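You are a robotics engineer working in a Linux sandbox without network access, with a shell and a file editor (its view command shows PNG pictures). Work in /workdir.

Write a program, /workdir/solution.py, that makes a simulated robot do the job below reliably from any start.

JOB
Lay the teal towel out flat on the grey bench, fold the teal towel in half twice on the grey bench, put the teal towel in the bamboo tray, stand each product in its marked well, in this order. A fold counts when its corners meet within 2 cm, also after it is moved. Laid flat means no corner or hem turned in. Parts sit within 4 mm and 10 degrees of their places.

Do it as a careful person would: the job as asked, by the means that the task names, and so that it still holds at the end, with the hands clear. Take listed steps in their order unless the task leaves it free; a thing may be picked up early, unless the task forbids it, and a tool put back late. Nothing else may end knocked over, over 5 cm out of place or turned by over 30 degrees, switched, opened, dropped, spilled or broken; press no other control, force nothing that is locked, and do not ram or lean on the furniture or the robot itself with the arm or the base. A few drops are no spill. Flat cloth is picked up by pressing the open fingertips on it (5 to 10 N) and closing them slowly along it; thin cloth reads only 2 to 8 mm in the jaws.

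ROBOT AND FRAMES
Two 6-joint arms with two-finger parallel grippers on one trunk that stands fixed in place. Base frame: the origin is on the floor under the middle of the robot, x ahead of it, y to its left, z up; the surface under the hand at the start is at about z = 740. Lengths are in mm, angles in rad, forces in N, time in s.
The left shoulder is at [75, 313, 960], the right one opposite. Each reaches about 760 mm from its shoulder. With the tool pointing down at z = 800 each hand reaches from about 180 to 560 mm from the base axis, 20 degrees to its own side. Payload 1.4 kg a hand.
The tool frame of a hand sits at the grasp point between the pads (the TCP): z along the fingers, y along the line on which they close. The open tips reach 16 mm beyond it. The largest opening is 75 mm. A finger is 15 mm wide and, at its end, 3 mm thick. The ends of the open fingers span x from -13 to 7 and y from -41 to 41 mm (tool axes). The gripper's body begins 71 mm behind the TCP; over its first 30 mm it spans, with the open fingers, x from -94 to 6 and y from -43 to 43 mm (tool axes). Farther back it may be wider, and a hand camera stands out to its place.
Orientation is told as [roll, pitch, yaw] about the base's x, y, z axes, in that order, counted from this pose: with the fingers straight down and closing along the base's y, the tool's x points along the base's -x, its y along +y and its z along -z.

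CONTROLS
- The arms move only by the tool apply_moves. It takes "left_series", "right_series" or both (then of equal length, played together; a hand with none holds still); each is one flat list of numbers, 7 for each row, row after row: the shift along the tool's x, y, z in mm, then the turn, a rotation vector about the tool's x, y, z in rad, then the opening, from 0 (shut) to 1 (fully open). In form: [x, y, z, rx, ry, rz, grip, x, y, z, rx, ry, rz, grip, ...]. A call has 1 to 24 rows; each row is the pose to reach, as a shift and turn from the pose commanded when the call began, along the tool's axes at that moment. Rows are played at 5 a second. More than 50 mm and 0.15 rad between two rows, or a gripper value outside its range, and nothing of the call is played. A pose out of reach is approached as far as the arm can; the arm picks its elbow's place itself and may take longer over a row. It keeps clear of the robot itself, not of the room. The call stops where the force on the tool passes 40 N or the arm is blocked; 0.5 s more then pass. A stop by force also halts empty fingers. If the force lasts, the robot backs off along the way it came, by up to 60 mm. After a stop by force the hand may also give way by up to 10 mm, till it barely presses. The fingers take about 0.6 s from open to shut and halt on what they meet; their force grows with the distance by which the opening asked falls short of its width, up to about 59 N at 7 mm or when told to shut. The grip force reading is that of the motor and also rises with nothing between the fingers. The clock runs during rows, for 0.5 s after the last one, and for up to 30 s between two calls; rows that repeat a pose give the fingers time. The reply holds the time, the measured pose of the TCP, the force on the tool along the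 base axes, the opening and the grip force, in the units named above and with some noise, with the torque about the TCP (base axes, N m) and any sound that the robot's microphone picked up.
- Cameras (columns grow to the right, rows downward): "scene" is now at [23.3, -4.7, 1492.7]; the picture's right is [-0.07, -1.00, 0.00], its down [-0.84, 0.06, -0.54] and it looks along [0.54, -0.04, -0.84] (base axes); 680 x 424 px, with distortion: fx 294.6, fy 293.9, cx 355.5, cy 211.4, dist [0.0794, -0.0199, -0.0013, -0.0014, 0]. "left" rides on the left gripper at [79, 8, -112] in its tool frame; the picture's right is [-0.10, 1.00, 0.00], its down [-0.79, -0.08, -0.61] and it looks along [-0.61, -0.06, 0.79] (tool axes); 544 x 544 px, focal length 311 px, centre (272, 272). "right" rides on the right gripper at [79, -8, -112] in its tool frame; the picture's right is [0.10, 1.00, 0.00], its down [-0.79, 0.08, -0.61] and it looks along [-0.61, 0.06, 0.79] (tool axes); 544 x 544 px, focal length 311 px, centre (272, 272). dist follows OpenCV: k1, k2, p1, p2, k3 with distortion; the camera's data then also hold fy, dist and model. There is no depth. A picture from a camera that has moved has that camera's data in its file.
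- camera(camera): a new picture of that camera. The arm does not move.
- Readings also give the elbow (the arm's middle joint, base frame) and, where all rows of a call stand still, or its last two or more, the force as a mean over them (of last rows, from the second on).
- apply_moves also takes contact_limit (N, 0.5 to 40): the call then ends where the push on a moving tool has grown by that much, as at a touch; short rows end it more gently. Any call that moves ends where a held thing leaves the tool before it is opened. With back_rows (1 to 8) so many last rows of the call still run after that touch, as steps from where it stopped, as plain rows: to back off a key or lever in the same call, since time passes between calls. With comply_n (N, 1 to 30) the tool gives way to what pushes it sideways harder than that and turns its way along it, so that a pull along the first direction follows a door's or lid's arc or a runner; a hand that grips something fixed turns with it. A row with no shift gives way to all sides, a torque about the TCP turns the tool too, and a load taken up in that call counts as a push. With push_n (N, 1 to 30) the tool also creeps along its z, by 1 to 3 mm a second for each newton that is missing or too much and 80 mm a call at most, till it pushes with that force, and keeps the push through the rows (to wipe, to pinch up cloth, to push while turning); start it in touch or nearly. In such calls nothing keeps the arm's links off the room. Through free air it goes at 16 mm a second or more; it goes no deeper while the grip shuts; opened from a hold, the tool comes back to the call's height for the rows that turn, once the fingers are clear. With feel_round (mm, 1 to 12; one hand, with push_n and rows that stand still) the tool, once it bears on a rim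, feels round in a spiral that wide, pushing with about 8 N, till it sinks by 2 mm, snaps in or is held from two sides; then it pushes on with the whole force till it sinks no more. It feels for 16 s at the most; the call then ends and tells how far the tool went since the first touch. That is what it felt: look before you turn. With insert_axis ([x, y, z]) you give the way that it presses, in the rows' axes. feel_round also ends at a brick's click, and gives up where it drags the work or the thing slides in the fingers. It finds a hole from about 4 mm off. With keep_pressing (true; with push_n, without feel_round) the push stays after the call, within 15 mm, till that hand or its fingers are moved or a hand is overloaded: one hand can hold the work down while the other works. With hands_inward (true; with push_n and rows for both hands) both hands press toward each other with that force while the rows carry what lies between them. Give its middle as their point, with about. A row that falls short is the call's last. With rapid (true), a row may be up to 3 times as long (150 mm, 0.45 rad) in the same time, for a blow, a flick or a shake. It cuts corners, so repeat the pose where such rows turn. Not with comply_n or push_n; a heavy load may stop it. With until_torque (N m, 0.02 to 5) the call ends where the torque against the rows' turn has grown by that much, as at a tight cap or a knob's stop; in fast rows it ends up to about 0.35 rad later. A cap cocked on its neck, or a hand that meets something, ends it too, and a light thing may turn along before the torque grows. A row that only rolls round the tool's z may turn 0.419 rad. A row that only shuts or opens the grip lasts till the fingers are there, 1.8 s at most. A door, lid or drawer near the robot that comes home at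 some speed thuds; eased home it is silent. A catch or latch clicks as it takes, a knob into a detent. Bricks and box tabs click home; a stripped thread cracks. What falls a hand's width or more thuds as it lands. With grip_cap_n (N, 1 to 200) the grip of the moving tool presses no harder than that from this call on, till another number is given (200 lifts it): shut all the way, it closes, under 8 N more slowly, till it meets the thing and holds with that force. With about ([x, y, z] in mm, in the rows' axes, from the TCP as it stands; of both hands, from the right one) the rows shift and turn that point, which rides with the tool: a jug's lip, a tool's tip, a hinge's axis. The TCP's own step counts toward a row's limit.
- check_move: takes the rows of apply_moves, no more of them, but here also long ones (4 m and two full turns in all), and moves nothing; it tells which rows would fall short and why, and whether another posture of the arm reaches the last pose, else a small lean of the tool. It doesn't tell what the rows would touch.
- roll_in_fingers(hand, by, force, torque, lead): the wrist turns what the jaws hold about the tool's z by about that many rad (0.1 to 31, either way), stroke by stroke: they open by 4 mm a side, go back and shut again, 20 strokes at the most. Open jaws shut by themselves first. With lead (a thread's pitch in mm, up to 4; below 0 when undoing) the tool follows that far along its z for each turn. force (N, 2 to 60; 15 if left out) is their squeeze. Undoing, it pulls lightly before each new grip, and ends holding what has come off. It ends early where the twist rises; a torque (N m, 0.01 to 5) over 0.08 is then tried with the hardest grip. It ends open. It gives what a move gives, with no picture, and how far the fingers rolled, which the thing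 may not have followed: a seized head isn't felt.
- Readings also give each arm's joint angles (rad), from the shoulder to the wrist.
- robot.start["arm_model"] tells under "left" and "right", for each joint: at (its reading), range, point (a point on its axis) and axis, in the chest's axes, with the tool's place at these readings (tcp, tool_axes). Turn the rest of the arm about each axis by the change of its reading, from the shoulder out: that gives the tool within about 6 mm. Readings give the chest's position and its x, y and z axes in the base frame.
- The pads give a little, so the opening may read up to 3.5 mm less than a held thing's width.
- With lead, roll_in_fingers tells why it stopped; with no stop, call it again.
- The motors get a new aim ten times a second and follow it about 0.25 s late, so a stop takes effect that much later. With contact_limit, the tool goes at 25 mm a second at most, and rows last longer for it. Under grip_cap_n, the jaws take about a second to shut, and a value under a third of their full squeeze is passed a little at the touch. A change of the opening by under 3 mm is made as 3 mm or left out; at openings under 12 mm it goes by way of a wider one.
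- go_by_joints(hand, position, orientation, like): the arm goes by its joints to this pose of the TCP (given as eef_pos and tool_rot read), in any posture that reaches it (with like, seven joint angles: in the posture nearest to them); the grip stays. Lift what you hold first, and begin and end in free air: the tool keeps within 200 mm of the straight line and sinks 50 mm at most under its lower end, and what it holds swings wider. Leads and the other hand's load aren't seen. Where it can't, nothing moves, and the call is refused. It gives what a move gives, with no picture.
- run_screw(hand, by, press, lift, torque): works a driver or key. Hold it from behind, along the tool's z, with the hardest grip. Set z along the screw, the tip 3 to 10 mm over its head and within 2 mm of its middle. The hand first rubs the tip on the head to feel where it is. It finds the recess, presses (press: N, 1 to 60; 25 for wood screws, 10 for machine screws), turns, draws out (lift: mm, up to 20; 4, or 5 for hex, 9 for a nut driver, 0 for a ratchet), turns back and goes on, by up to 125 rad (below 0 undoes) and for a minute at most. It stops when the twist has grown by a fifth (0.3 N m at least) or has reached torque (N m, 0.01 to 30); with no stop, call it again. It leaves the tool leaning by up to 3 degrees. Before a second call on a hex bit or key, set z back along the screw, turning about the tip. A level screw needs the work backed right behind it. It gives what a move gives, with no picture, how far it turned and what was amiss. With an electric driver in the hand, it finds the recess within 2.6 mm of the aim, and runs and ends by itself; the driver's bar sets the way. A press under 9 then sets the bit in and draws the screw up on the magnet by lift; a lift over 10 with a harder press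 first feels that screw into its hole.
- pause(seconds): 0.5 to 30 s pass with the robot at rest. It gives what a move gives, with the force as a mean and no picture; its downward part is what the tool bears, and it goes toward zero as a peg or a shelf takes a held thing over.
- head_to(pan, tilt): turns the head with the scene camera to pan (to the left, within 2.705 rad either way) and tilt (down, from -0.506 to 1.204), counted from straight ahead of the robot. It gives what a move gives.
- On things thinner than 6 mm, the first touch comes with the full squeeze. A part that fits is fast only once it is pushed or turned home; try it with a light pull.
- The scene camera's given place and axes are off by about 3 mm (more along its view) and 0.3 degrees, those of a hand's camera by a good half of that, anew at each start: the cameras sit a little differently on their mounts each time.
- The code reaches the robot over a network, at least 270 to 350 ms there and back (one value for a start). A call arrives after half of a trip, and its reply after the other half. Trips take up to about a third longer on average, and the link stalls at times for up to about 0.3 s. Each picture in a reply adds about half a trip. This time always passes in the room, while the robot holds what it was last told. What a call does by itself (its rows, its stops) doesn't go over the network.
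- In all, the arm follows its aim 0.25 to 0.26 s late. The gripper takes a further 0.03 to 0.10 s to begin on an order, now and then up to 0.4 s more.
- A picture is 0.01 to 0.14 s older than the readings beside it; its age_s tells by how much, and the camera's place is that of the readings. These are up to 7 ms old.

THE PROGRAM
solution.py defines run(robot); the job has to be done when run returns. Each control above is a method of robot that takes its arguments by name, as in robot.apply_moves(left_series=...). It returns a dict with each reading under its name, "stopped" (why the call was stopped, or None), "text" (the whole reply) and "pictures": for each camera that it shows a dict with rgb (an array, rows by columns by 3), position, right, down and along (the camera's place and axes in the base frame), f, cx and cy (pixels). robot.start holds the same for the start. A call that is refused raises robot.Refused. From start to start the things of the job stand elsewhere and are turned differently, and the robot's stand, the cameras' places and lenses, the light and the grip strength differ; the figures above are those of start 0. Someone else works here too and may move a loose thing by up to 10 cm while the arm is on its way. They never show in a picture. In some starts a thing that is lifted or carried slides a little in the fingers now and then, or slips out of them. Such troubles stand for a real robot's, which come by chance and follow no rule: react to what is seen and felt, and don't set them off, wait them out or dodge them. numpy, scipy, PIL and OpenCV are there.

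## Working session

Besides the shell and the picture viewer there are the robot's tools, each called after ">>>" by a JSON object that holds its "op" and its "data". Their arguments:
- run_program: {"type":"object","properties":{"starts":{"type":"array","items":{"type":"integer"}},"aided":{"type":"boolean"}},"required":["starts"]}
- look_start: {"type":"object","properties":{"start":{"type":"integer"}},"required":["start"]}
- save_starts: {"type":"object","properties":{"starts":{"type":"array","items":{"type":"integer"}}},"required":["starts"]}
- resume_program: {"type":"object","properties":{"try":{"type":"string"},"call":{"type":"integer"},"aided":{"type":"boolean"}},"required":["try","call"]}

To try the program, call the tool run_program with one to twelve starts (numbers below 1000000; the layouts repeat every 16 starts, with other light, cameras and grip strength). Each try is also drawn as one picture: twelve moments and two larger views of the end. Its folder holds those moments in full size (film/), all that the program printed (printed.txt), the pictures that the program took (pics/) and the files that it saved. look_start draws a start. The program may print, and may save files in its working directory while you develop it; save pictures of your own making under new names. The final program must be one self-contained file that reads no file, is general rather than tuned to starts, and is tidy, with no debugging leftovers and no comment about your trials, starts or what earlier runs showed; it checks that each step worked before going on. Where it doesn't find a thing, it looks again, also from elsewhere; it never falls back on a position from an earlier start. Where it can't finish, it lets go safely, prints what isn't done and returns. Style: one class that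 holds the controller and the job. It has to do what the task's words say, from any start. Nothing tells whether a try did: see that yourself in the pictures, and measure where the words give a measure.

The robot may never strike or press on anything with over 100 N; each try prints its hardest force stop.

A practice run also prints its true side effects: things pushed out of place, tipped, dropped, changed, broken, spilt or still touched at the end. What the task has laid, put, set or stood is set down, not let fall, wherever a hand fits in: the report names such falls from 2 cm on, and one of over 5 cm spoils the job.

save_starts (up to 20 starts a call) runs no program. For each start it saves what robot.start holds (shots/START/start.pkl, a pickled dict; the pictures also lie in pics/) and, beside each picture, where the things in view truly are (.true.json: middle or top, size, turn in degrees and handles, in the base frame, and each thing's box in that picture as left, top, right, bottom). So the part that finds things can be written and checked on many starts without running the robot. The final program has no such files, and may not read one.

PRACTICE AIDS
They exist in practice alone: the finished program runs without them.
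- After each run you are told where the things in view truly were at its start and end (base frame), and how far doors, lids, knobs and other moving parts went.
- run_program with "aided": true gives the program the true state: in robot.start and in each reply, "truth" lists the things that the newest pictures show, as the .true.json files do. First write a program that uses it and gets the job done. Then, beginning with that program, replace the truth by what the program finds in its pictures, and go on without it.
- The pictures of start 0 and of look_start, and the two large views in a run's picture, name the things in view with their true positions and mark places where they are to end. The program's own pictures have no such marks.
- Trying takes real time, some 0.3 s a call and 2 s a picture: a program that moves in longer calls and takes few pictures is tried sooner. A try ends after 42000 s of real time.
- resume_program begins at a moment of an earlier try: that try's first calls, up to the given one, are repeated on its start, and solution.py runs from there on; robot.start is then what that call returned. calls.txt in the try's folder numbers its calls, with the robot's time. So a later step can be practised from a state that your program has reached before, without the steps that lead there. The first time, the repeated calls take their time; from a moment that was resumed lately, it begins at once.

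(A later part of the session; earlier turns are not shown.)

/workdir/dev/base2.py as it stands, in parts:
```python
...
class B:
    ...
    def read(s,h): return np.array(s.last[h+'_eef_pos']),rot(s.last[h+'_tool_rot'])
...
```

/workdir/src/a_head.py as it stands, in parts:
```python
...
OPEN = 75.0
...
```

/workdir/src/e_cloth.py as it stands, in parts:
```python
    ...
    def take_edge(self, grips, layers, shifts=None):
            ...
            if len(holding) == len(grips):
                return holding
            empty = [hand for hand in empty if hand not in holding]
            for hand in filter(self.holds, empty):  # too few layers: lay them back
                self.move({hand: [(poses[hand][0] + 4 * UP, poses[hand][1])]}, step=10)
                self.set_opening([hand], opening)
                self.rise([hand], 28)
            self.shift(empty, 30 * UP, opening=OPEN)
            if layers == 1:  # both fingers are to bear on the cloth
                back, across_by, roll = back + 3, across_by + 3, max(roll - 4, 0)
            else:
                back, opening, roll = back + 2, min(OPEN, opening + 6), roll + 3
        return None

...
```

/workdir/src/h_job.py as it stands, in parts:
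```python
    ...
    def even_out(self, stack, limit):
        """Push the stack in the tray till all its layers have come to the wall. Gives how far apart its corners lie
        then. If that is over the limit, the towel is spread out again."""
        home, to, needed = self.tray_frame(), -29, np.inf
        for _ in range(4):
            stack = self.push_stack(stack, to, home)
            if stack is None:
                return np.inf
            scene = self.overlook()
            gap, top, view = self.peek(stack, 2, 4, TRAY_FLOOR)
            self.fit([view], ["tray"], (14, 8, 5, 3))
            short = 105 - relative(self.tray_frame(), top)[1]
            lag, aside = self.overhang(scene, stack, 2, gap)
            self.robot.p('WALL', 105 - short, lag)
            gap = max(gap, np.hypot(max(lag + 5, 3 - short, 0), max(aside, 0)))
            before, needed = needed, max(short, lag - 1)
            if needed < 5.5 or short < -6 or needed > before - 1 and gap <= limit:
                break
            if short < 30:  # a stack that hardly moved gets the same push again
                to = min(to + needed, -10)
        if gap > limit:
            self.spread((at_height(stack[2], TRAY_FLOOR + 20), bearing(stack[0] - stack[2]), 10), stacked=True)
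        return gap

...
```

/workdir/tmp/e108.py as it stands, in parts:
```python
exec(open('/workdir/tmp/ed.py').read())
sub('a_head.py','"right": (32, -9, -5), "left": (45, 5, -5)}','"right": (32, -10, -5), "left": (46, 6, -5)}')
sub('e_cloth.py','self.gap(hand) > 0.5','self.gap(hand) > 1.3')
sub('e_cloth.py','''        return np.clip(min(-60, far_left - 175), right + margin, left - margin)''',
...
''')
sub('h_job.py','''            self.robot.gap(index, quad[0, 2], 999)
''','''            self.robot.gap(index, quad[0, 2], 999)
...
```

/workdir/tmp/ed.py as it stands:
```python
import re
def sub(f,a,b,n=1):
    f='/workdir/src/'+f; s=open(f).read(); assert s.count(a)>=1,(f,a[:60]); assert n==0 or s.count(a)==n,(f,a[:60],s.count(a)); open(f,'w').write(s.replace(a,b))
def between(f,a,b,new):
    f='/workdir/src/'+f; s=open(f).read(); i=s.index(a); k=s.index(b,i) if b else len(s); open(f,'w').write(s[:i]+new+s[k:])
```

```bash
cd /workdir && grep -nE "^(TW|PEEK|FOLDGAP|AGAIN|HID|WALL|FLAT|DRAPE|TOP)|rise/take_edge" runs/108_start285/out.txt | cut -c1-175 | sed -n 1,70p
```

```text
21:FLAT 0.343 [143. 147. 221. 142.] [[402.0, 3.0], [279.0, 74.0]]
52:FLAT 0.963 [302. 310. 295. 303.] [[260.0, -74.0], [253.0, 230.0]]
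66:FLAT 0.99 [308. 305. 314. 307.] [[227.0, -82.0], [226.0, 226.0]]
77:49 125.0 carry/rise/take_edge l tips [514.6 225.8 775.2] err [2.8 0.5 4.8] [ 0.  -1.  -0.1] F [-2.5, 0.6, -0.3] gap 3.6
78:49 125.0 carry/rise/take_edge r tips [518.6 -38.1 777.7] err [0.1 1.1 1.7] [1.  0.1 0.1] F [-8.5, -3.6, 0.1] gap 4.6
106:TW 2 [[271.0, -75.0, 748.0], [426.0, -89.0, 748.0], [460.0, 230.0, 748.0], [297.0, 230.0, 748.0]] [155. 320. 163. 306.] 0.52 [[273.0, -77.0, 748.0], [282.0, -72.0, 757.0],
111:PEEK f1 right 66 18.226683735666228
114:PEEK f1 right 68 12.563980261047805
122:TW 2 [[197.0, -60.0, 748.0], [514.0, -70.0, 748.0], [497.0, 83.0, 748.0], [209.0, 94.0, 748.0]] [317. 154. 289. 154.] 0.49 [[210.0, 95.0, 749.0], [216.0, 88.0, 757.0], [50
134:82 197.5 carry/rise/take_edge l tips [460.2  62.3 772.8] err [-2.2  0.7 -3.3] [-0.3  1.1  0.5] F [-7.8, 2.5, -0.1] gap 3.6
135:82 197.5 carry/rise/take_edge r tips [476.1 -37.6 776.8] err [-1.8 -1.7 -4.6] [-0.2  0.7 -0.2] F [1.6, 0.7, 0.3] gap 4.0
138:85 202.1 carry/rise/take_edge r tips [491.3 -40.7 780.3] err [-1.1  0.9 -4.3] [0.5 0.7 0.3] F [-4.7, -1.5, -1.3] gap 56.2
141:88 206.7 carry/rise/take_edge l tips [473.7  67.1 776.3] err [-1.6  0.3 -4.3] [-0.1  0.4  0. ] F [3.7, -0.5, -2.7] gap 56.2
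152:95 218.6 carry/rise/take_edge l tips [466.   58.  774.2] err [-0.1  0.7 -1.6] [-0.8  0.7  0.4] F [4.2, 0.1, 0.5] gap 2.4
153:95 218.6 carry/rise/take_edge r tips [479.3 -35.  777.9] err [-1.8  0.1 -1.7] [ 0.3  0.9 -0.2] F [3.6, 1.0, -0.7] gap 4.8
156:98 223.1 carry/rise/take_edge l tips [477.6  62.7 776.5] err [-0.7  0.  -3.5] [-0.4  0.4  0. ] F [1.5, -0.8, -2.4] gap 62.2
162:104 233.5 carry/rise/take_edge l tips [450.2  46.7 774.4] err [-1.5 -1.  -1.7] [-1.2  0.8  0.1] F [6.4, -1.1, -1.4] gap 3.4
165:107 238.2 carry/rise/take_edge l tips [474.   54.6 779.4] err [-0.8  0.2 -3.6] [-0.5  0.7  0.4] F [-11.0, 1.9, 0.7] gap 68.4
174:TW 2 [[205.0, -66.0, 748.0], [520.0, -77.0, 748.0], [511.0, 73.0, 748.0], [208.0, 87.0, 748.0]] [316. 150. 303. 153.] 0.5 [[210.0, 89.0, 750.0], [215.0, 81.0, 757.0], [510
186:119 262.9 carry/rise/take_edge l tips [466.8  46.3 773.5] err [-1.1 -2.2 -3. ] [-0.9  0.6 -0.1] F [3.8, -0.9, -1.2] gap 2.6
187:119 262.9 carry/rise/take_edge r tips [480.6 -40.1 773.3] err [ 0.7  1.1 -4.7] [ 0.6 -0.3  0.8] F [3.5, 2.1, -0.8] gap 4.4
190:122 267.3 carry/rise/take_edge l tips [482.6  54.  776.6] err [-1.3 -0.3 -5.3] [-0.4  0.8  0.1] F [-0.4, 0.5, -1.9] gap 56.0
196:128 278.0 carry/rise/take_edge l tips [468.4  47.4 774.7] err [ 0.  -0.5 -2.8] [-0.3  0.5  0.3] F [13.8, -2.0, -2.0] gap 2.0
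199:131 282.4 carry/rise/take_edge l tips [484.4  54.  776.9] err [ 1.9 -0.6 -2.9] [-0.5  0.   0.1] F [9.7, -1.4, -0.7] gap 61.6
205:137 292.8 carry/rise/take_edge l tips [463.9  46.9 775.2] err [-0.7 -0.7 -1.6] [-0.9  0.3  0.2] F [12.5, -3.1, -1.3] gap 2.0
208:140 297.5 carry/rise/take_edge l tips [476.1  54.1 781.8] err [-2.  -0.  -1.9] [-0.7  0.8  0.3] F [-4.0, 1.0, -1.1] gap 68.4
217:TW 2 [[205.0, -66.0, 748.0], [519.0, -80.0, 748.0], [514.0, 74.0, 748.0], [208.0, 87.0, 748.0]] [315. 155. 306. 153.] 0.506 [[210.0, 89.0, 750.0], [216.0, 81.0, 757.0], [5
229:152 321.7 carry/rise/take_edge l tips [475.7  46.3 776. ] err [-2.2 -0.7 -2. ] [-0.6  1.1  0.5] F [11.7, -1.8, -0.7] gap 2.6
230:152 321.7 carry/rise/take_edge r tips [482.8 -38.9 773.5] err [ 0.4 -0.4 -5.4] [0.5 0.1 0.5] F [-0.9, -0.7, -0.9] gap 4.4
233:155 326.0 carry/rise/take_edge l tips [491.8  52.7 774.7] err [-1.3 -0.4 -4.4] [-0.3  0.4  0.1] F [-4.8, 1.6, -1.6] gap 56.0
239:161 337.2 carry/rise/take_edge l tips [471.4  45.4 773.6] err [-2.1 -0.1 -2.1] [-0.5  1.2  0.4] F [0.7, 0.1, -0.7] gap 2.0
242:164 341.7 carry/rise/take_edge l tips [475.6  54.2 778.9] err [-3.   0.3 -1.6] [-0.4  1.2  0.3] F [6.0, -1.2, 0.2] gap 61.6
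248:170 352.2 carry/rise/take_edge l tips [466.   46.2 773.9] err [-0.6 -1.1 -2.1] [-0.9  0.6  0.3] F [8.8, -1.6, -1.0] gap 2.0
251:173 356.6 carry/rise/take_edge l tips [482.7  51.2 784.1] err [ 1.1 -1.3 -1.5] [-1.   0.2  0. ] F [5.7, -1.3, -0.7] gap 67.6
260:TW 2 [[209.0, -68.0, 748.0], [526.0, -81.0, 748.0], [515.0, 75.0, 748.0], [211.0, 85.0, 748.0]] [318. 157. 304. 154.] 0.511 [[212.0, 87.0, 750.0], [218.0, 79.0, 757.0], [5
272:185 381.2 carry/rise/take_edge l tips [482.6  49.2 771.5] err [-1.9  0.6 -5.7] [ 0.3  0.3 -0.2] F [1.0, -0.3, -1.0] gap 2.8
273:185 381.2 carry/rise/take_edge r tips [487.5 -34.3 774.8] err [-0.6  1.4 -3.4] [-0.2 -0.3  0.9] F [3.7, 0.8, -2.2] gap 4.4
276:188 385.8 carry/rise/take_edge l tips [497.4  51.4 778.3] err [-2.2 -0.3 -6.2] [-0.5  1.  -0. ] F [-5.7, 1.4, -0.4] gap 56.4
282:194 396.3 carry/rise/take_edge l tips [473.7  47.5 772. ] err [-3.6 -0.9 -3.6] [-0.4  1.3 -0. ] F [0.8, -0.5, -1.7] gap 3.2
285:197 400.8 carry/rise/take_edge l tips [494.2  53.7 775.7] err [ 0.  -0.8 -4.2] [-0.2  0.1  0.2] F [13.4, -2.3, -1.8] gap 61.6
291:203 411.8 carry/rise/take_edge l tips [469.7  50.2 770.3] err [-1.1  0.6 -4.5] [0.1 0.8 0.2] F [0.8, -0.2, -0.9] gap 2.4
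294:206 416.2 carry/rise/take_edge l tips [483.6  54.8 778.9] err [ 0.4  1.1 -3.7] [-0.5  0.5  0.1] F [7.4, -1.2, -2.1] gap 68.0
303:TW 2 [[212.0, -70.0, 748.0], [528.0, -81.0, 748.0], [518.0, 76.0, 748.0], [213.0, 83.0, 748.0]] [317. 157. 305. 153.] 0.512 [[214.0, 85.0, 750.0], [220.0, 77.0, 757.0], [5
306:TW 4 [[211.0, -69.0, 752.0], [526.0, -80.0, 752.0], [515.0, 75.0, 752.0], [212.0, 83.0, 752.0]] [315. 156. 303. 152.] 0.506 [[214.0, 85.0, 750.0], [220.0, 77.0, 757.0], [5
311:FLAT 0.517 [318. 158. 307. 154.] [[214.0, -71.0], [214.0, 84.0]]
374:FLAT 0.394 [146. 216. 165. 290.] [[287.0, -72.0], [253.0, 217.0]]
410:FLAT 0.698 [356. 122. 253. 305.] [[214.0, -82.0], [256.0, 220.0]]
422:293 659.2 carry/rise/take_edge l tips [283.7 199.4 771.7] err [-2.3  1.7 -0.8] [0.4 0.4 0.7] F [-1.4, -0.2, -4.4] gap 4.2
423:293 659.2 carry/rise/take_edge r tips [253.9 -63.3 770.4] err [-3.2  0.8 -1. ] [0.1 1.1 0.3] F [0.6, -0.3, -2.5] gap 4.0
424:DRAPE -7.798263389944714 {'left': -45, 'right': -45} [np.float64(0.0), np.float64(0.0)] False
438:FLAT 0.994 [304. 313. 304. 307.] [[242.0, -82.0], [254.0, 225.0]]
452:FLAT 1.01 [314. 313. 315. 309.] [[217.0, -83.0], [234.0, 226.0]]
463:314 712.8 carry/rise/take_edge l tips [517.7 197.1 770.3] err [-0.1  1.8  0.1] [ 0.9 -0.2  0.3] F [-9.6, 1.2, -0.2] gap 4.6
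464:314 712.8 carry/rise/take_edge r tips [513.6 -76.1 770. ] err [-2.8 -0.3 -4.2] [0.2 0.5 0.3] F [-10.7, -5.5, 0.2] gap 7.6
492:TW 2 [[257.0, -78.0, 748.0], [406.0, -110.0, 748.0], [462.0, 202.0, 748.0], [308.0, 228.0, 748.0]] [152. 316. 156. 311.] 0.506 [[259.0, -80.0, 743.0], [327.0, -94.0, 758.0
497:PEEK f1 right 331 43.31089932107158
541:TW 4 [[300.0, -89.0, 752.0], [465.0, -34.0, 752.0], [391.0, 211.0, 752.0], [288.0, 222.0, 752.0]] [175. 257. 103. 311.] 0.387 [[393.0, -31.0, 743.0], [317.0, -87.0, 767.0]
546:FLAT 0.396 [176. 260. 104. 315.] [[302.0, -90.0], [291.0, 225.0]]
557:FLAT 0.396 [177. 260. 104. 315.] [[302.0, -90.0], [292.0, 226.0]]
```

```bash
cd /workdir && grep -nE "^(TW|PEEK|FOLDGAP|AGAIN|HID|WALL|FLAT|DRAPE|TOP)" runs/108_start315/out.txt | sed -E 's/\[\[.*\]\] (\[[0-9. ]+\]) ([0-9.]+) /\1 \2 /' | cut -c1-195 | sed -n 1,70p; cat runs/108_start315/printed.txt | tail -5 | cut -c1-900
```

```text
25:FLAT 0.339 [144. 145. 216. 142.] [[405.0, -95.0], [282.0, -23.0]]
56:FLAT 0.879 [292. 307. 270. 296.] [[266.0, -186.0], [245.0, 109.0]]
70:FLAT 0.955 [302. 308. 307. 295.] [[217.0, -201.0], [199.0, 94.0]]
83:DRAPE -177.46084632280267 {'left': -45, 'right': -45} [np.float64(10.000000000000002), np.float64(0.0)] True
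95:FLAT 0.957 [304. 294. 286. 312.] [[269.0, -210.0], [265.0, 102.0]]
109:FLAT 1.007 [308. 309. 312. 307.] [[221.0, -212.0], [211.0, 95.0]]
149:TW 2 [139. 314. 151. 322.] 0.517 [[294.0, -208.0, 749.0], [301.0, -215.0, 766.0], [292.0, 92.0, 753.0], [304.0, 107.0, 745.0]]
153:PEEK f1 right 86 22.23280459141402
196:TW 4 [260. 306. 266. 290.] 0.812 [[508.0, -218.0, 743.0], [240.0, -213.0, 751.0], [232.0, 81.0, 747.0], [506.0, 98.0, 743.0]]
201:FLAT 0.83 [263. 309. 269. 293.] [[243.0, -211.0], [235.0, 82.0]]
215:FLAT 0.945 [300. 310. 293. 308.] [[205.0, -211.0], [211.0, 98.0]]
228:DRAPE -179.5839677589509 {'left': -45, 'right': -45} [np.float64(0.0), np.float64(0.0)] True
240:FLAT 0.937 [298. 301. 282. 314.] [[259.0, -209.0], [261.0, 104.0]]
254:FLAT 1.008 [311. 310. 314. 310.] [[213.0, -211.0], [212.0, 99.0]]
293:TW 2 [152. 315. 155. 323.] 0.52 [[290.0, -211.0, 755.0], [290.0, -203.0, 749.0], [309.0, 114.0, 743.0], [303.0, 101.0, 752.0]]
297:PEEK f1 right 173 17.31580780674121
300:PEEK f1 right 175 3.708638564217346
308:TW 2 [308. 151. 310. 153.] 0.496 [[204.0, -24.0, 755.0], [213.0, -25.0, 749.0], [523.0, -52.0, 743.0], [511.0, -46.0, 752.0]]
340:FOLDGAP
367:TW 2 [150. 143. 166. 152.] 0.27 [[307.0, -2.0, 748.0], [309.0, -4.0, 743.0], [328.0, -33.0, 760.0], [295.0, -7.0, 764.0]]
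370:TW 4 [149. 142. 164. 153.] 0.268 [[307.0, -2.0, 748.0], [309.0, -4.0, 743.0], [328.0, -33.0, 760.0], [295.0, -7.0, 764.0]]
374:PEEK f2 right 219 40.91498502993738
375:HID 9.32585051359149 1.7614852939447303
433:FLAT 0.623 [290. 211. 249. 255.] [[261.0, -158.0], [246.0, 96.0]]
446:DRAPE -165.76295423969503 {'left': -45, 'right': -45} [np.float64(0.0), np.float64(0.0)] True
458:FLAT 0.677 [302. 202. 292. 230.] [[266.0, -185.0], [274.0, 44.0]]
475:FLAT 0.409 [213. 207. 247. 104.] [[276.0, -69.0], [275.0, 35.0]]
513:FLAT 0.461 [163. 216. 255. 280.] [[215.0, -189.0], [264.0, 87.0]]
528:DRAPE -10.081279105323743 {'left': -45, 'right': -45} [np.float64(0.0), np.float64(0.0)] False
542:FLAT 1.006 [311. 309. 303. 310.] [[264.0, -218.0], [241.0, 91.0]]
556:FLAT 1.011 [310. 311. 313. 310.] [[224.0, -213.0], [213.0, 97.0]]
 33 R16/5n1+L15/4 87  95 D-177:5,4s 95  100 f1 [[7,-7],[-15,12]] m22r41:0 r46:4 l41:7 l34:4 AGAIN 298  83  94 D-179:5,5 93  100 f1 [[8,0],[-13,5]] m17 m4|g7,8 [[2,2],[13,-5],[-23,-26]] 42 m41 h9,2|r38:2 r43:7 r36:4 l41:0 l46:4 AGAIN 634  62 D-165:5,8 67 R31/4 40 R26/5n1+L13/6 46 D-10:6,4 100  101 EXC RuntimeError('long')
```

```bash
cd /workdir && for d in runs/108_* runs/107_*; do echo "== $d"; tail -3 $d/printed.txt | tr -d '\n' | sed -E 's/AGAIN/\nAGAIN/g' | grep -oE "(\[\[[-0-9,]+\],\[[-0-9,]+\],\[[-0-9,]+\]\] [0-9]+ m[0-9]+ h[-0-9]+,[-0-9]+[^[]*)+" | cut -c1-420; done
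```

```text
== runs/108_start284
[[4,3],[10,-14],[-8,-8]] 20 m17 h9,4| [[4,1],[11,-11],[0,-3]] 16 m14 h11,6|TRAY [[2,0],[8,-7],[0,2]] 13 m9 h1,11|A104 D105/106|True 361 
== runs/108_start285
== runs/108_start286
[[9,2],[8,3],[-1,0]] 10 m9 h12,1|TRAY [[9,4],[11,6],[-4,6]] 15 m14 h6,11|A99 D96/95|TRAY [[7,2],[6,4],[-1,6]] 9 m9 h-3,12|A104 D103/101|True 355 
== runs/108_start287
[[5,6],[11,5],[-5,0]] 17 m20 h10,4| [[6,5],[13,6],[4,2]] 14 m12 h12,1|TRAY [[5,7],[9,10],[0,9]] 13 m11 h6,5|A101 D102/99|TRAY [[6,6],[6,9],[-1,8]] 11 m8 h3,7|A104 D104/104|True 413 
== runs/108_start288
[[4,0],[3,-14],[-11,-5]] 17 m17 h8,2| [[3,0],[7,-12],[-7,-1]] 18 m17 h6,2|TRAY [[4,0],[12,-9],[-6,-2]] 19 m17 h8,9|A104 D97/95|TRAY [[1,-1],[11,-10],[4,-7]] 15 m16 h-12,16|A111 D113/119|r38:0 r43:4 R10/4n1+R10/4n1+L-1/5
[[4,-3],[9,-5],[-27,-7]] 36 m39 h8,0| [[3,-3],[9,-5],[-13,5]] 25 m24 h9,1|r38:0 r43:5 l41:4 
== runs/108_start289
[[5,3],[7,-2],[-6,-8]] 15 m12 h14,1|TRAY [[4,3],[7,2],[-4,-1]] 11 m13 h11,5|A104 D100/97|TRAY [[2,3],[2,1],[-4,-3]] 9 m10 h2,8|A109 D105/103|True 332 
== runs/108_start290
[[-1,-6],[-1,-1],[-11,-15]] 19 m18 h6,2| [[2,-5],[3,1],[-7,-4]] 11 m12 h5,1|TRAY [[7,-5],[10,2],[-6,2]] 16 m15 h7,8|A100 D94/102|TRAY [[1,-4],[1,4],[-6,-2]] 9 m11 h-7,12|A110 D104/112|True 404 
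== runs/108_start291
[[4,-3],[16,8],[-148,-123]] 210 m2 h29,10|r38:0 r43:4 l41:4 
[[9,0],[15,0],[1,-1]] 15 m13 h11,1|TRAY [[0,-1],[1,0],[-6,-2]] 7 m6 h-7,19|A111 D105/109|r38:0 r43:0 r48:4 R10/4n1.-L3/6
== runs/108_start293
[[4,3],[9,9],[-1,0]] 13 m15 h7,7|TRAY [[5,6],[8,11],[-7,8]] 15 m16 h7,12|A102 D97/94|TRAY [[1,5],[1,9],[-8,7]] 11 m8 h-10,21|A110 D103/105|r38:0 r43:0 r48:5 R10/5n1+R17/4n1-L31/3
== runs/108_start297
[[15,-12],[13,-5],[7,-11]] 19 m10 h16,2|TRAY [[13,-9],[11,-3],[2,-8]] 16 m14 h7,5|A101 D101/96|TRAY [[5,-12],[3,-5],[-1,-11]] 13 m12 h-1,7|A110 D107/100|True 314 
== runs/108_start299
[[6,-2],[0,2],[-6,-3]] 12 m14 h10,2|TRAY [[1,-3],[0,-1],[-4,-1]] 5 m6 h1,8|A111 D107/105|True 353 
== runs/108_start315
[[2,2],[13,-5],[-23,-26]] 42 m41 h9,2|r38:2 r43:7 r36:4 l41:0 l46:4 
== runs/107_start256
== runs/107_start257
== runs/107_start258
== runs/107_start259
== runs/107_start261
== runs/107_start263
== runs/107_start265
== runs/107_start266
== runs/107_start267
== runs/107_start269
== runs/107_start271
== runs/107_start283
```

```bash
cd /workdir && cat dev/final.py && cat dev/build.py && ls dev && cat dev/x40.py
```

```text
"final.py [OUT] -> the program without the debugging calls"
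import glob,re,sys
src=''.join(open(f).read() for f in sorted(glob.glob('/workdir/src/*.py')))
src=''.join(l for l in src.splitlines(True) if not re.search(r'self\.robot\.(p|note|found|done|tw|gap|again|held|hung|top)\(',l))
src=src.rstrip('\n')+'\n\n\ndef run(robot):\n    Job(robot).run()\n'
compile(src,'s','exec'); open(sys.argv[1] if len(sys.argv)>1 else '/workdir/solution.py','w').write(src)
print(len(src.splitlines()),'lines; long:',[i+1 for i,l in enumerate(src.splitlines()) if len(l)>120])
"build.py EXPERIMENT [RUNPREFIX MARK] -> solution.py"
import sys,glob,pickle
src=''.join(open(f).read() for f in sorted(glob.glob('/workdir/src/*.py')))
if len(sys.argv)>1:
    S=[]
    for pre,mark in zip(sys.argv[2::2],sys.argv[3::2]):
        for d in sorted(glob.glob(f'/workdir/runs/{pre}*')):
            try: st=pickle.load(open(d+'/states.pkl','rb')).get(mark)
            except Exception: continue
            if st:
                calls={int(l.split()[0]):l for l in open(d+'/calls.txt') if l[0].isdigit()}; n=st[0]
                while 'camera' in calls.get(n,''): n-=1
                S.append((n,st[1],d.split('/')[-1])); print(d.split('/')[-1],n,end='; ')
    src+=f'\nSTATES={S!r}\n'+open('/workdir/dev/dbg.py').read()+open('/workdir/dev/hooks.py').read()+open(f'/workdir/dev/{sys.argv[1]}.py').read()
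compile(src,'s','exec'); open('/workdir/solution.py','w').write(src)
base.py
base2.py
build.py
cache_held.py
caddy.py
clear.py
dbg.py
e1.py
e2.py
e3.py
e4.py
e5.py
e6.py
e7.py
ends.py
f1tab.py
final.py
flog.sh
geo.py
grid.py
hands.py
held.py
heldeval.py
hooks.py
ins.py
kin.py
lay.py
mont.py
off.py
peeks.py
pfind.py
pplan.py
rolls.py
seq.py
showheld.py
showlook.py
showsight.py
sighteval.py
tabs.py
top.py
track.py
trackstat.py
v1.py
v2.py
v3.py
v4.py
v5.py
v6.py
wlog.py
x1.py
x10.py
x11.py
x12.py
x13.py
x14.py
x15.py
x16.py
x17.py
x18.py
x19.py
x2.py
x20.py
x21.py
x22.py
x23.py
x24.py
x25.py
x26.py
x27.py
x28.py
x29.py
x3.py
x30.py
x31.py
x32.py
x33.py
x33b.py
x34.py
x35.py
x36.py
x37.py
x4.py
x40.py
x5.py
x6.py
x7.py
x8.py
x9.py
zoom.py
def main(j,s):
    p=s.p
    def tw(layers,q,L,a): p('TW',layers,q.round().tolist(),L.round(),round(a,3),[[0]]); s.mark('tw%d'%s.n)
    def gap(i,h,g,hid=0):
        k={11:'f1',17:'f2',22:'tray'}[round(h-BENCH)]; p('PEEK',k,'right',s.n,g); print(k,'%.0f'%g,end='|')
    def again(): print('AGAIN',int(j.reading['clock']),end=' '); s.mark('again%d'%s.n)
    def held(c):
        h='left' if j.holds('left') or j.pose('left')[0][2]<880 else 'right'; print('%s%d/%.0f'%(h[0].upper(),c[2],j.gap(h)),end='')
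    def hung(c): print('.' if c is None else '+',end='')
    def top(h,o): print('%s%.0f'%(h[0],j.gap(h)),end=' ')
    def note(name,*a): p('NOTE',name,*a); ORD['n']=ORD.get('n',0)+(not a)
    def found(name,pose,scores): p('FOUND',name,pose,scores.round(2).tolist())
    def done(name,tilt,ok): print(name[:2],ORD.pop('n',0),*([] if ok else ['no']),end='|'); s.mark('done%d'%s.n)
    def guard(*a):
        p(*a)
        if a[0]=='HID': print('h%.0f,%.0f'%a[1:],end='|')
        if a[0]=='DRAPE': print('D',end='')
        if a[0] in('WALL','BACK'): print(a[0][0]+'%.0f'%a[1],end=' ')
        if a[0]=='FLAT':
            print(' %d'%(100*a[1]),end=' ')
            if j.reading['clock']>2600: raise RuntimeError('long')
    s.__dict__.update(top=top,tw=tw,gap=gap,again=again,held=held,hung=hung,note=note,found=found,done=done,p=guard)
    j.run(); print(int(j.reading['clock']))
```

```bash
cd /workdir && cp -r src src_bak_108 && cat > tmp/e109.py <<'EOF'
exec(open('/workdir/tmp/ed.py').read())
sub('h_job.py',"max(lag + 5, 3 - short, 0), max(aside, 0)))","max(lag + 5, 3 - short, 0), max(aside + min(lag, 0) - 3, 0)))")
sub('h_job.py',"if needed < 5.5 or short < -6 or needed > before - 1 and gap <= limit:","if gap < limit - 4 or needed < 5.5 or short < -6 or needed > before - 1 and gap <= limit:")
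sub('h_job.py',"to = min(to + needed, -10)","to = min(to + 0.7 * needed, -10)")
sub('e_cloth.py',"""            if layers == 1:  # both fingers are to bear on the cloth
                back, across_by, roll = back + 3, across_by + 3, max(roll - 4, 0)
            else:
                back, opening, roll = back + 2, min(OPEN, opening + 6), roll + 3
""","""            back, across_by = back + 2 + (layers == 1), across_by + 4 * (layers < 4)
            if layers == 1:  # both fingers are to bear on the cloth
                roll = max(roll - 4, 0)
            else:
                opening, roll = min(OPEN, opening + 6), roll + 3
""")
EOF
python3 tmp/e109.py && A=0 S=2.3 W=6 python3 tmp/fl.py overlook 108_285:60:215 && S=330 W=5 python3 tmp/hv.py 108_285:76:135; ls tmp/*.png; cat tmp/hv.py
```

```text
9
10
tmp/a.png
tmp/b.png
tmp/m0.png
tmp/m1.png
"hv.py RUN:lo:hi ... raw pictures of all cameras"
exec(open('/workdir/tmp/fl.py').read().split("if __name__")[0])
ims=[]; S=int(os.environ.get('S',300))
for run in sys.argv[1:]:
    for j,v in scenes(run,os.environ.get('P',''),os.environ.get('C','scene,left,right').split(',')):
        if v['camera']=='scene': im=topview(v,490/S)
        else:
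            im=show(v)
            if v['c'] is not None:
                for k,q in enumerate(project(v,v['c'])): cv2.circle(im,tuple(q.astype(int)),3,[(0,0,255),(0,255,255)][k%2],-1)
            im=cv2.resize(im[:400,72:472],(S,S),interpolation=cv2.INTER_AREA); cv2.putText(im,f"{v['run']}:{v['n']} {v['camera']}",(2,11),0,0.4,(0,0,255),1,cv2.LINE_AA)
        ims.append(im)
sheet(ims,int(os.environ.get('W',6))); print(len(ims))
```

View /workdir/tmp/a.png

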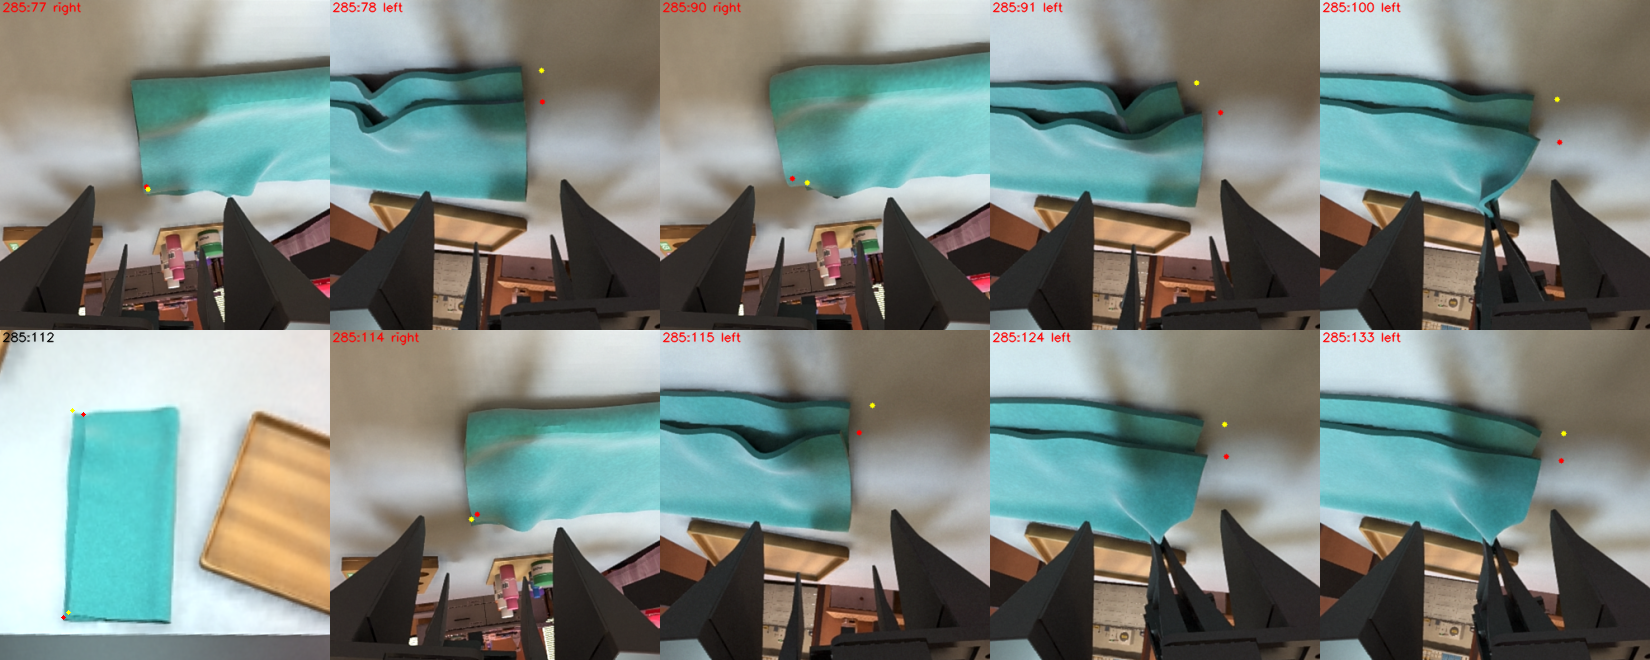

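```bash
cd /workdir && awk '$1>=76 && $1<=140' runs/108_start285/out.txt | grep -E " l tips|>>" | cut -c1-170
```

```text
76 187.2 carry/travel/take_edge l tips [481.1  63.  812.7] err [1.2 0.3 3.7] [ 0.  -0.1  0.2] F [-0.8, 0.3, 0.5] gap 74.8
79 190.1 press/pinch/take_edge l tips [476.8  64.9 766.3] err [ 0.4 -1.   3.3] [-0.1 -0.2  0.3] F [1.0, -0.6, 0.3] gap 55.6
80 192.0 press/pinch/take_edge l tips [477.3  65.3 746.7] err [ 1.4 -1.6 11.7] [-0.2 -0.3  0.3] F [-1.6, 0.2, 5.2] gap 55.6
81 195.7 pinch/take_edge/fold l tips [462.6  61.8 748. ] err [11.2 -5.4 13.4] [-2.6 -2.1  0.9] F [5.9, -0.1, 2.7] gap 4.0
82 197.5 carry/rise/take_edge l tips [460.2  62.3 772.8] err [-2.2  0.7 -3.3] [-0.3  1.1  0.5] F [-7.8, 2.5, -0.1] gap 3.6
86 203.8 take_edge/fold/fold_twice l tips [475.2  65.8 753.8] err [-0.9  0.1  0.7] [-0.6  0.6  0.1] F [1.7, 0.1, 0.2] gap 3.6
87 205.3 set_opening/take_edge/fold l tips [475.4  66.8 752.6] err [-0.8  0.9 -0.5] [-0.1  0.4  0. ] F [2.2, -0.6, -0.3] gap 56.2
88 206.7 carry/rise/take_edge l tips [473.7  67.1 776.3] err [-1.6  0.3 -4.3] [-0.1  0.4  0. ] F [3.7, -0.5, -2.7] gap 56.2
89 208.0 shift/take_edge/fold l tips [475.3  66.3 807.6] err [-0.1 -0.4 -3. ] [-0.2  0.1 -0. ] F [-0.8, 0.0, -0.6] gap 75.0
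92 210.8 press/pinch/take_edge l tips [480.3  62.2 765.2] err [ 0.4 -0.7  2.2] [-0.1 -0.1 -0. ] F [-8.6, 2.5, -1.1] gap 62.0
93 212.9 press/pinch/take_edge l tips [482.3  62.5 748.5] err [ 2.8 -1.  17.5] [-0.1 -0.3  0.1] F [-0.6, 0.5, 5.5] gap 61.6
94 216.6 pinch/take_edge/fold l tips [466.2  57.6 747.6] err [14.1 -6.2 17. ] [-3.2 -2.7  1.1] F [3.9, -0.6, 4.2] gap 5.2
95 218.6 carry/rise/take_edge l tips [466.   58.  774.2] err [-0.1  0.7 -1.6] [-0.8  0.7  0.4] F [4.2, 0.1, 0.5] gap 2.4
96 220.3 take_edge/fold/fold_twice l tips [476.6  61.9 756.3] err [-2.9 -0.8  3. ] [-0.8  1.4  0.2] F [11.9, -1.9, -1.5] gap 2.4
97 221.8 set_opening/take_edge/fold l tips [478.4  62.8 752. ] err [-1.4 -0.1 -1.1] [-0.3  0.6  0.1] F [0.4, -0.5, -0.4] gap 62.2
98 223.1 carry/rise/take_edge l tips [477.6  62.7 776.5] err [-0.7  0.  -3.5] [-0.4  0.4  0. ] F [1.5, -0.8, -2.4] gap 62.2
99 224.4 shift/take_edge/fold l tips [479.2  62.6 806.4] err [ 0.8 -0.1 -3.6] [-0.2 -0.1  0.1] F [-0.3, 0.5, -0.3] gap 75.0
101 226.5 press/pinch/take_edge l tips [479.6  55.4 765.1] err [0.8 1.3 2.2] [ 0.3 -0.6 -0. ] F [0.4, -0.3, 0.4] gap 68.0
102 228.6 press/pinch/take_edge l tips [480.9  53.6 751.5] err [ 3.1  0.9 20.5] [-0.3 -0.3  0.4] F [-11.2, 4.4, 7.1] gap 67.8
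103 232.2 pinch/take_edge/fold l tips [451.8  47.9 747.9] err [ 4.9 -5.3 17.1] [-2.6 -0.2  1.2] F [-4.5, 2.6, 5.7] gap 3.6
104 233.5 carry/rise/take_edge l tips [450.2  46.7 774.4] err [-1.5 -1.  -1.7] [-1.2  0.8  0.1] F [6.4, -1.1, -1.4] gap 3.4
105 235.5 take_edge/fold/fold_twice l tips [475.4  55.2 751.4] err [-3.   1.1 -1.7] [-0.1  1.2  0.5] F [-8.1, 2.9, 1.1] gap 3.4
106 237.0 set_opening/take_edge/fold l tips [475.   54.5 754.9] err [-3.5  0.5  1.7] [-0.5  1.1  0.7] F [4.1, -1.8, -1.4] gap 68.4
107 238.2 carry/rise/take_edge l tips [474.   54.6 779.4] err [-0.8  0.2 -3.6] [-0.5  0.7  0.4] F [-11.0, 1.9, 0.7] gap 68.4
108 239.5 shift/take_edge/fold l tips [473.8  52.7 809.4] err [-1.1 -1.6 -3.6] [-0.6  0.4  0.3] F [-0.4, 0.1, -1.3] gap 75.0
109 240.8 set_opening/let_go/fold l tips [473.6  52.8 809.7] err [-1.3 -1.5 -3.4] [-0.6  0.5  0.3] F [0.0, 0.2, -1.2] gap 45.0
110 242.3 carry/rise/let_go l tips [472.6  51.2 868.6] err [-0.9 -1.5 -1.2] [-0.6  0.3  0.2] F [-13.1, 2.8, -2.3] gap 45.0
111 247.0 carry/travel/park l tips [261.  468.2 940.8] err [ 0.9 -1.7 -3.2] [-0.3 -0.2 -0.4] F [0.6, 0.7, -0.1] gap 45.0
113 252.8 carry/travel/take_edge l tips [494.4  52.7 812. ] err [ 1.4 -0.   3.1] [ 0.  -0.2  0.2] F [-0.1, 0.9, 1.1] gap 75.0
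116 255.5 press/pinch/take_edge l tips [487.7  54.4 767.8] err [ 1.7 -0.7  4.8] [-0.1 -0.3  0.2] F [7.3, -1.5, -1.0] gap 56.0
117 257.3 press/pinch/take_edge l tips [486.7  55.4 747. ] err [ 2.6 -0.3 12. ] [-0.  -0.4  0.2] F [1.6, 0.6, 3.6] gap 55.8
118 261.1 pinch/take_edge/fold l tips [468.   48.7 748.3] err [ 8.6 -7.5 13.6] [-2.6 -1.5  0.8] F [4.8, -0.5, 3.5] gap 4.8
119 262.9 carry/rise/take_edge l tips [466.8  46.3 773.5] err [-1.1 -2.2 -3. ] [-0.9  0.6 -0.1] F [3.8, -0.9, -1.2] gap 2.6
120 264.5 take_edge/fold/fold_twice l tips [480.9  52.2 755.2] err [-4.6 -2.7  1.9] [-0.8  1.9  0.5] F [-1.2, 0.5, 1.0] gap 2.6
121 266.0 set_opening/take_edge/fold l tips [484.   54.3 753.8] err [-1.7 -0.7  0.7] [-0.3  0.8  0.2] F [-1.2, 0.4, -0.5] gap 56.0
122 267.3 carry/rise/take_edge l tips [482.6  54.  776.6] err [-1.3 -0.3 -5.3] [-0.4  0.8  0.1] F [-0.4, 0.5, -1.9] gap 56.0
123 268.6 shift/take_edge/fold l tips [483.7  54.7 807.6] err [-0.3  0.4 -4.3] [0.1 0.3 0.1] F [0.5, -0.1, -1.1] gap 74.8
125 270.7 press/pinch/take_edge l tips [486.   54.3 764.4] err [-0.5 -1.   1.4] [ 0.1 -0.2  0. ] F [-2.4, 1.4, 0.2] gap 62.0
126 272.7 press/pinch/take_edge l tips [488.   54.  748.9] err [ 1.  -2.3 17.8] [-0.6 -0.2  0.2] F [-6.1, 1.7, 5.5] gap 61.6
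127 276.6 pinch/take_edge/fold l tips [468.4  47.9 749.4] err [ 9.  -8.9 18.7] [-3.2 -1.6  0.8] F [-4.5, 0.7, 4.8] gap 2.0
128 278.0 carry/rise/take_edge l tips [468.4  47.4 774.7] err [ 0.  -0.5 -2.8] [-0.3  0.5  0.3] F [13.8, -2.0, -2.0] gap 2.0
129 279.6 take_edge/fold/fold_twice l tips [484.   54.9 750.8] err [-2.3 -0.3 -2.4] [-0.8  1.1  0.2] F [3.4, 0.1, -0.8] gap 2.0
130 281.1 set_opening/take_edge/fold l tips [482.5  54.8 751.8] err [-3.7 -0.4 -1.5] [-0.8  1.6  0.2] F [0.9, 0.3, -0.7] gap 61.6
131 282.4 carry/rise/take_edge l tips [484.4  54.  776.9] err [ 1.9 -0.6 -2.9] [-0.5  0.   0.1] F [9.7, -1.4, -0.7] gap 61.6
132 283.6 shift/take_edge/fold l tips [482.1  54.6 805.7] err [-0.3 -0.1 -4.2] [-0.4  0.4  0. ] F [-0.8, 0.9, -0.8] gap 74.6
134 285.7 press/pinch/take_edge l tips [486.5  54.2 765. ] err [ 0.9 -0.4  2.1] [ 0.1 -0.4  0.1] F [-4.5, 1.1, 0.4] gap 67.6
135 287.8 press/pinch/take_edge l tips [486.6  53.9 752.4] err [ 2.  -0.9 21.4] [-0.3 -0.3  0.1] F [-0.5, 0.6, 5.3] gap 67.2
136 291.5 pinch/take_edge/fold l tips [464.6  47.7 748.7] err [10.5 -7.8 18. ] [-2.9 -2.1  0.5] F [2.8, -1.6, 5.1] gap 2.0
137 292.8 carry/rise/take_edge l tips [463.9  46.9 775.2] err [-0.7 -0.7 -1.6] [-0.9  0.3  0.2] F [12.5, -3.1, -1.3] gap 2.0
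138 294.7 take_edge/fold/fold_twice l tips [483.7  52.9 754.2] err [-1.7 -1.5  1. ] [-0.8  0.6  0.1] F [11.8, -2.4, -2.5] gap 2.0
139 296.2 set_opening/take_edge/fold l tips [478.2  54.3 755.5] err [-7.  -0.2  2.3] [-0.3  1.9  0.3] F [1.5, 1.0, 0.8] gap 68.2
140 297.5 carry/rise/take_edge l tips [476.1  54.1 781.8] err [-2.  -0.  -1.9] [-0.7  0.8  0.3] F [-4.0, 1.0, -1.1] gap 68.4
```

```bash
cd /workdir && for d in runs/108_* runs/107_* runs/106_*; do python3 - $d <<'EOF'
import sys,re
d=sys.argv[1]; L=open(d+'/out.txt').read().split('\n')
out=[]
for i,l in enumerate(L):
    if ' pinch/take_edge/fold l' in l:
        # previous press
        k=max(j for j in range(i) if 'press/pinch/take_edge l' in L[j])
        g=float(L[k].split('gap')[1])
        if g>50:
            n=[j for j in range(i,min(i+8,len(L))) if 'rise/take_edge l' in L[j]]
            f=lambda s:[float(x) for x in re.findall(r'-?\d+\.?\d*',s.split('tips')[1])]
            a,b=f(L[k]),f(l)
            out.append('(%d,%d z%.0f e%.0f F%.0f > z%.0f e%.0f,%.0f F%.0f g%.1f %s)'%(a[0],a[1],a[2]-740,a[5],a[11],b[2]-740,b[3],b[5],b[11],b[12],L[n[0]].split('gap')[1] if n else '-'))
print(d[5:],' '.join(out[:4]))
EOF
done
```

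```text
108_start284 (510,-97 z14 e19 F4 > z17 e11,22 F4 g7.1  6.9)
108_start285 (477,65 z7 e12 F5 > z8 e11,13 F3 g4.0  3.6) (482,62 z8 e18 F6 > z8 e14,17 F4 g5.2  2.4) (480,53 z12 e20 F7 > z8 e5,17 F6 g3.6  3.4) (486,55 z7 e12 F4 > z8 e9,14 F4 g4.8  2.6)
108_start286 (502,-53 z11 e16 F5 > z12 e7,17 F4 g7.5  6.7)
108_start287 (478,-63 z4 e9 F2 > z4 e6,9 F2 g6.8  6.5)
108_start288 (492,-63 z12 e18 F7 > z13 e15,18 F4 g7.8  7.0) (501,-61 z12 e17 F5 > z14 e18,19 F3 g4.4  4.1) (505,-65 z12 e21 F6 > z14 e22,23 F4 g6.7  6.3)
108_start289 (494,-60 z14 e19 F7 > z15 e10,20 F4 g7.2  6.8)
108_start290 (504,-52 z8 e13 F4 > z10 e7,15 F3 g6.3  6.3)
108_start291 (499,-110 z4 e9 F3 > z10 e7,15 F3 g3.5  3.2) (500,-107 z5 e14 F4 > z9 e7,18 F3 g4.9  4.9) (500,-101 z5 e10 F2 > z8 e9,13 F2 g6.1  4.9)
108_start293 (499,-73 z10 e15 F6 > z10 e9,16 F3 g6.8  6.5)
108_start297 (516,-124 z10 e15 F3 > z15 e9,20 F2 g7.8  7.4)
108_start299 (501,-66 z11 e16 F3 > z12 e8,17 F4 g7.0  7.0)
108_start315 (499,-77 z12 e16 F2 > z12 e10,17 F4 g4.3  4.2) (503,-86 z10 e19 F4 > z14 e9,22 F4 g6.6  6.6)
107_start256 (496,-60 z12 e17 F5 > z12 e9,17 F4 g4.5  4.5) (497,-69 z11 e16 F7 > z12 e12,17 F4 g7.2  6.8)
107_start257 (493,-59 z11 e16 F3 > z12 e8,17 F3 g7.4  6.8)
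107_start258 (499,-47 z10 e15 F5 > z10 e11,15 F4 g11.4  11.4)
107_start259 (506,-121 z8 e13 F3 > z12 e9,17 F2 g6.9  6.9)
107_start261 (499,-68 z12 e17 F6 > z13 e11,18 F3 g6.8  6.8)
107_start263 (499,-71 z18 e23 F6 > z20 e14,25 F5 g5.4  5.4)
107_start265 (524,-136 z9 e14 F3 > z11 e10,16 F1 g4.3  4.3)
107_start266 (480,-53 z9 e14 F4 > z9 e6,15 F5 g7.4  6.8)
107_start267 (484,-35 z9 e14 F6 > z9 e6,14 F4 g8.2  7.6)
107_start269 
107_start271 (483,-68 z6 e11 F3 > z6 e4,11 F1 g6.8  6.2)
107_start283 
106_start244 (493,-70 z11 e16 F3 > z11 e7,16 F2 g7.7  7.2) (496,-69 z11 e16 F3 > z11 e10,16 F3 g6.5  6.5) (497,-61 z11 e16 F3 > z12 e13,17 F4 g6.5  6.2)
106_start245 (502,-66 z10 e15 F5 > z11 e9,16 F3 g6.7  6.4)
106_start246 (497,-64 z8 e13 F4 > z11 e9,16 F2 g7.4  6.8)
106_start248 (467,-36 z7 e12 F5 > z6 e8,12 F3 g8.7  8.7)
106_start249 (518,-132 z10 e14 F4 > z11 e11,16 F2 g7.0  6.7)
106_start250 (504,-71 z10 e15 F4 > z12 e8,17 F2 g6.7  6.6) (498,-54 z9 e14 F5 > z9 e12,14 F4 g7.0  6.6)
106_start251 (505,-94 z11 e16 F3 > z14 e8,20 F4 g4.3  4.3) (500,-94 z10 e14 F5 > z10 e11,16 F4 g6.8  6.6)
106_start252 (508,-102 z15 e20 F3 > z14 e12,20 F2 g8.5  8.2)
106_start253 (469,76 z8 e13 F7 > z9 e12,15 F5 g4.2  4.2) (472,73 z9 e18 F8 > z8 e11,18 F8 g6.7  6.7) (494,58 z9 e14 F3 > z11 e6,16 F2 g7.0  6.4)
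106_start254 (499,-73 z11 e15 F2 > z10 e8,15 F3 g7.1  6.8)
106_start255 (481,-46 z7 e12 F2 > z6 e4,11 F2 g8.4  8.2)
```

```bash
cd /workdir && python3 dev/final.py && grep -nE "robot\.(p|note|tw)\b|truth|pickle|open\(" solution.py; python3 -c "
import ast,sys,builtins
src=open('/workdir/solution.py').read(); t=ast.parse(src)
names={n.id for n in ast.walk(t) if isinstance(n,ast.Name) and isinstance(n.ctx,ast.Load)}
attrs={n.attr for n in ast.walk(t) if isinstance(n,ast.Attribute)}
for n in t.body:
    if isinstance(n,ast.FunctionDef) and n.name not in names: print('unused fn',n.name)
    if isinstance(n,ast.Assign):
        for x in n.targets:
            if isinstance(x,ast.Name) and x.id not in names: print('unused const',x.id)
    if isinstance(n,(ast.Import,ast.ImportFrom)):
        for a in n.names:
            if (a.asname or a.name) not in names: print('unused import',a.name)
    if isinstance(n,ast.ClassDef):
        meths={m.name for m in n.body if isinstance(m,ast.FunctionDef)}
        for m in meths:
            if m not in attrs: print('unused method',m)
        stored={x.attr for x in ast.walk(n) if isinstance(x,ast.Attribute) and isinstance(x.ctx,ast.Store)}
        for x in ast.walk(n):
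            if isinstance(x,ast.Attribute) and isinstance(x.value,ast.Name) and x.value.id=='self' and x.attr not in meths|stored: print('undefined',x.attr)
        for m in n.body:
            if isinstance(m,ast.FunctionDef):
                st={x.id for x in ast.walk(m) if isinstance(x,ast.Name) and isinstance(x.ctx,ast.Store)}|{a.arg for a in m.args.args}
                ld={x.id for x in ast.walk(m) if isinstance(x,ast.Name) and isinstance(x.ctx,ast.Load)}
                if st-ld-{'_'}: print(m.name,'unused locals',st-ld-{'_'})
"
```

```text
2012 lines; long: []
unused fn locate
unused method __init__
play unused locals {'numbers'}
trace unused locals {'self'}
find_bench unused locals {'self'}
viewpoint unused locals {'self'}
towel_outline unused locals {'self'}
layer_corners unused locals {'self'}
flap_on_top unused locals {'self'}
likeness unused locals {'self'}
product_scores unused locals {'self'}
wooden unused locals {'self'}
lay_flat unused locals {'sides'}
```

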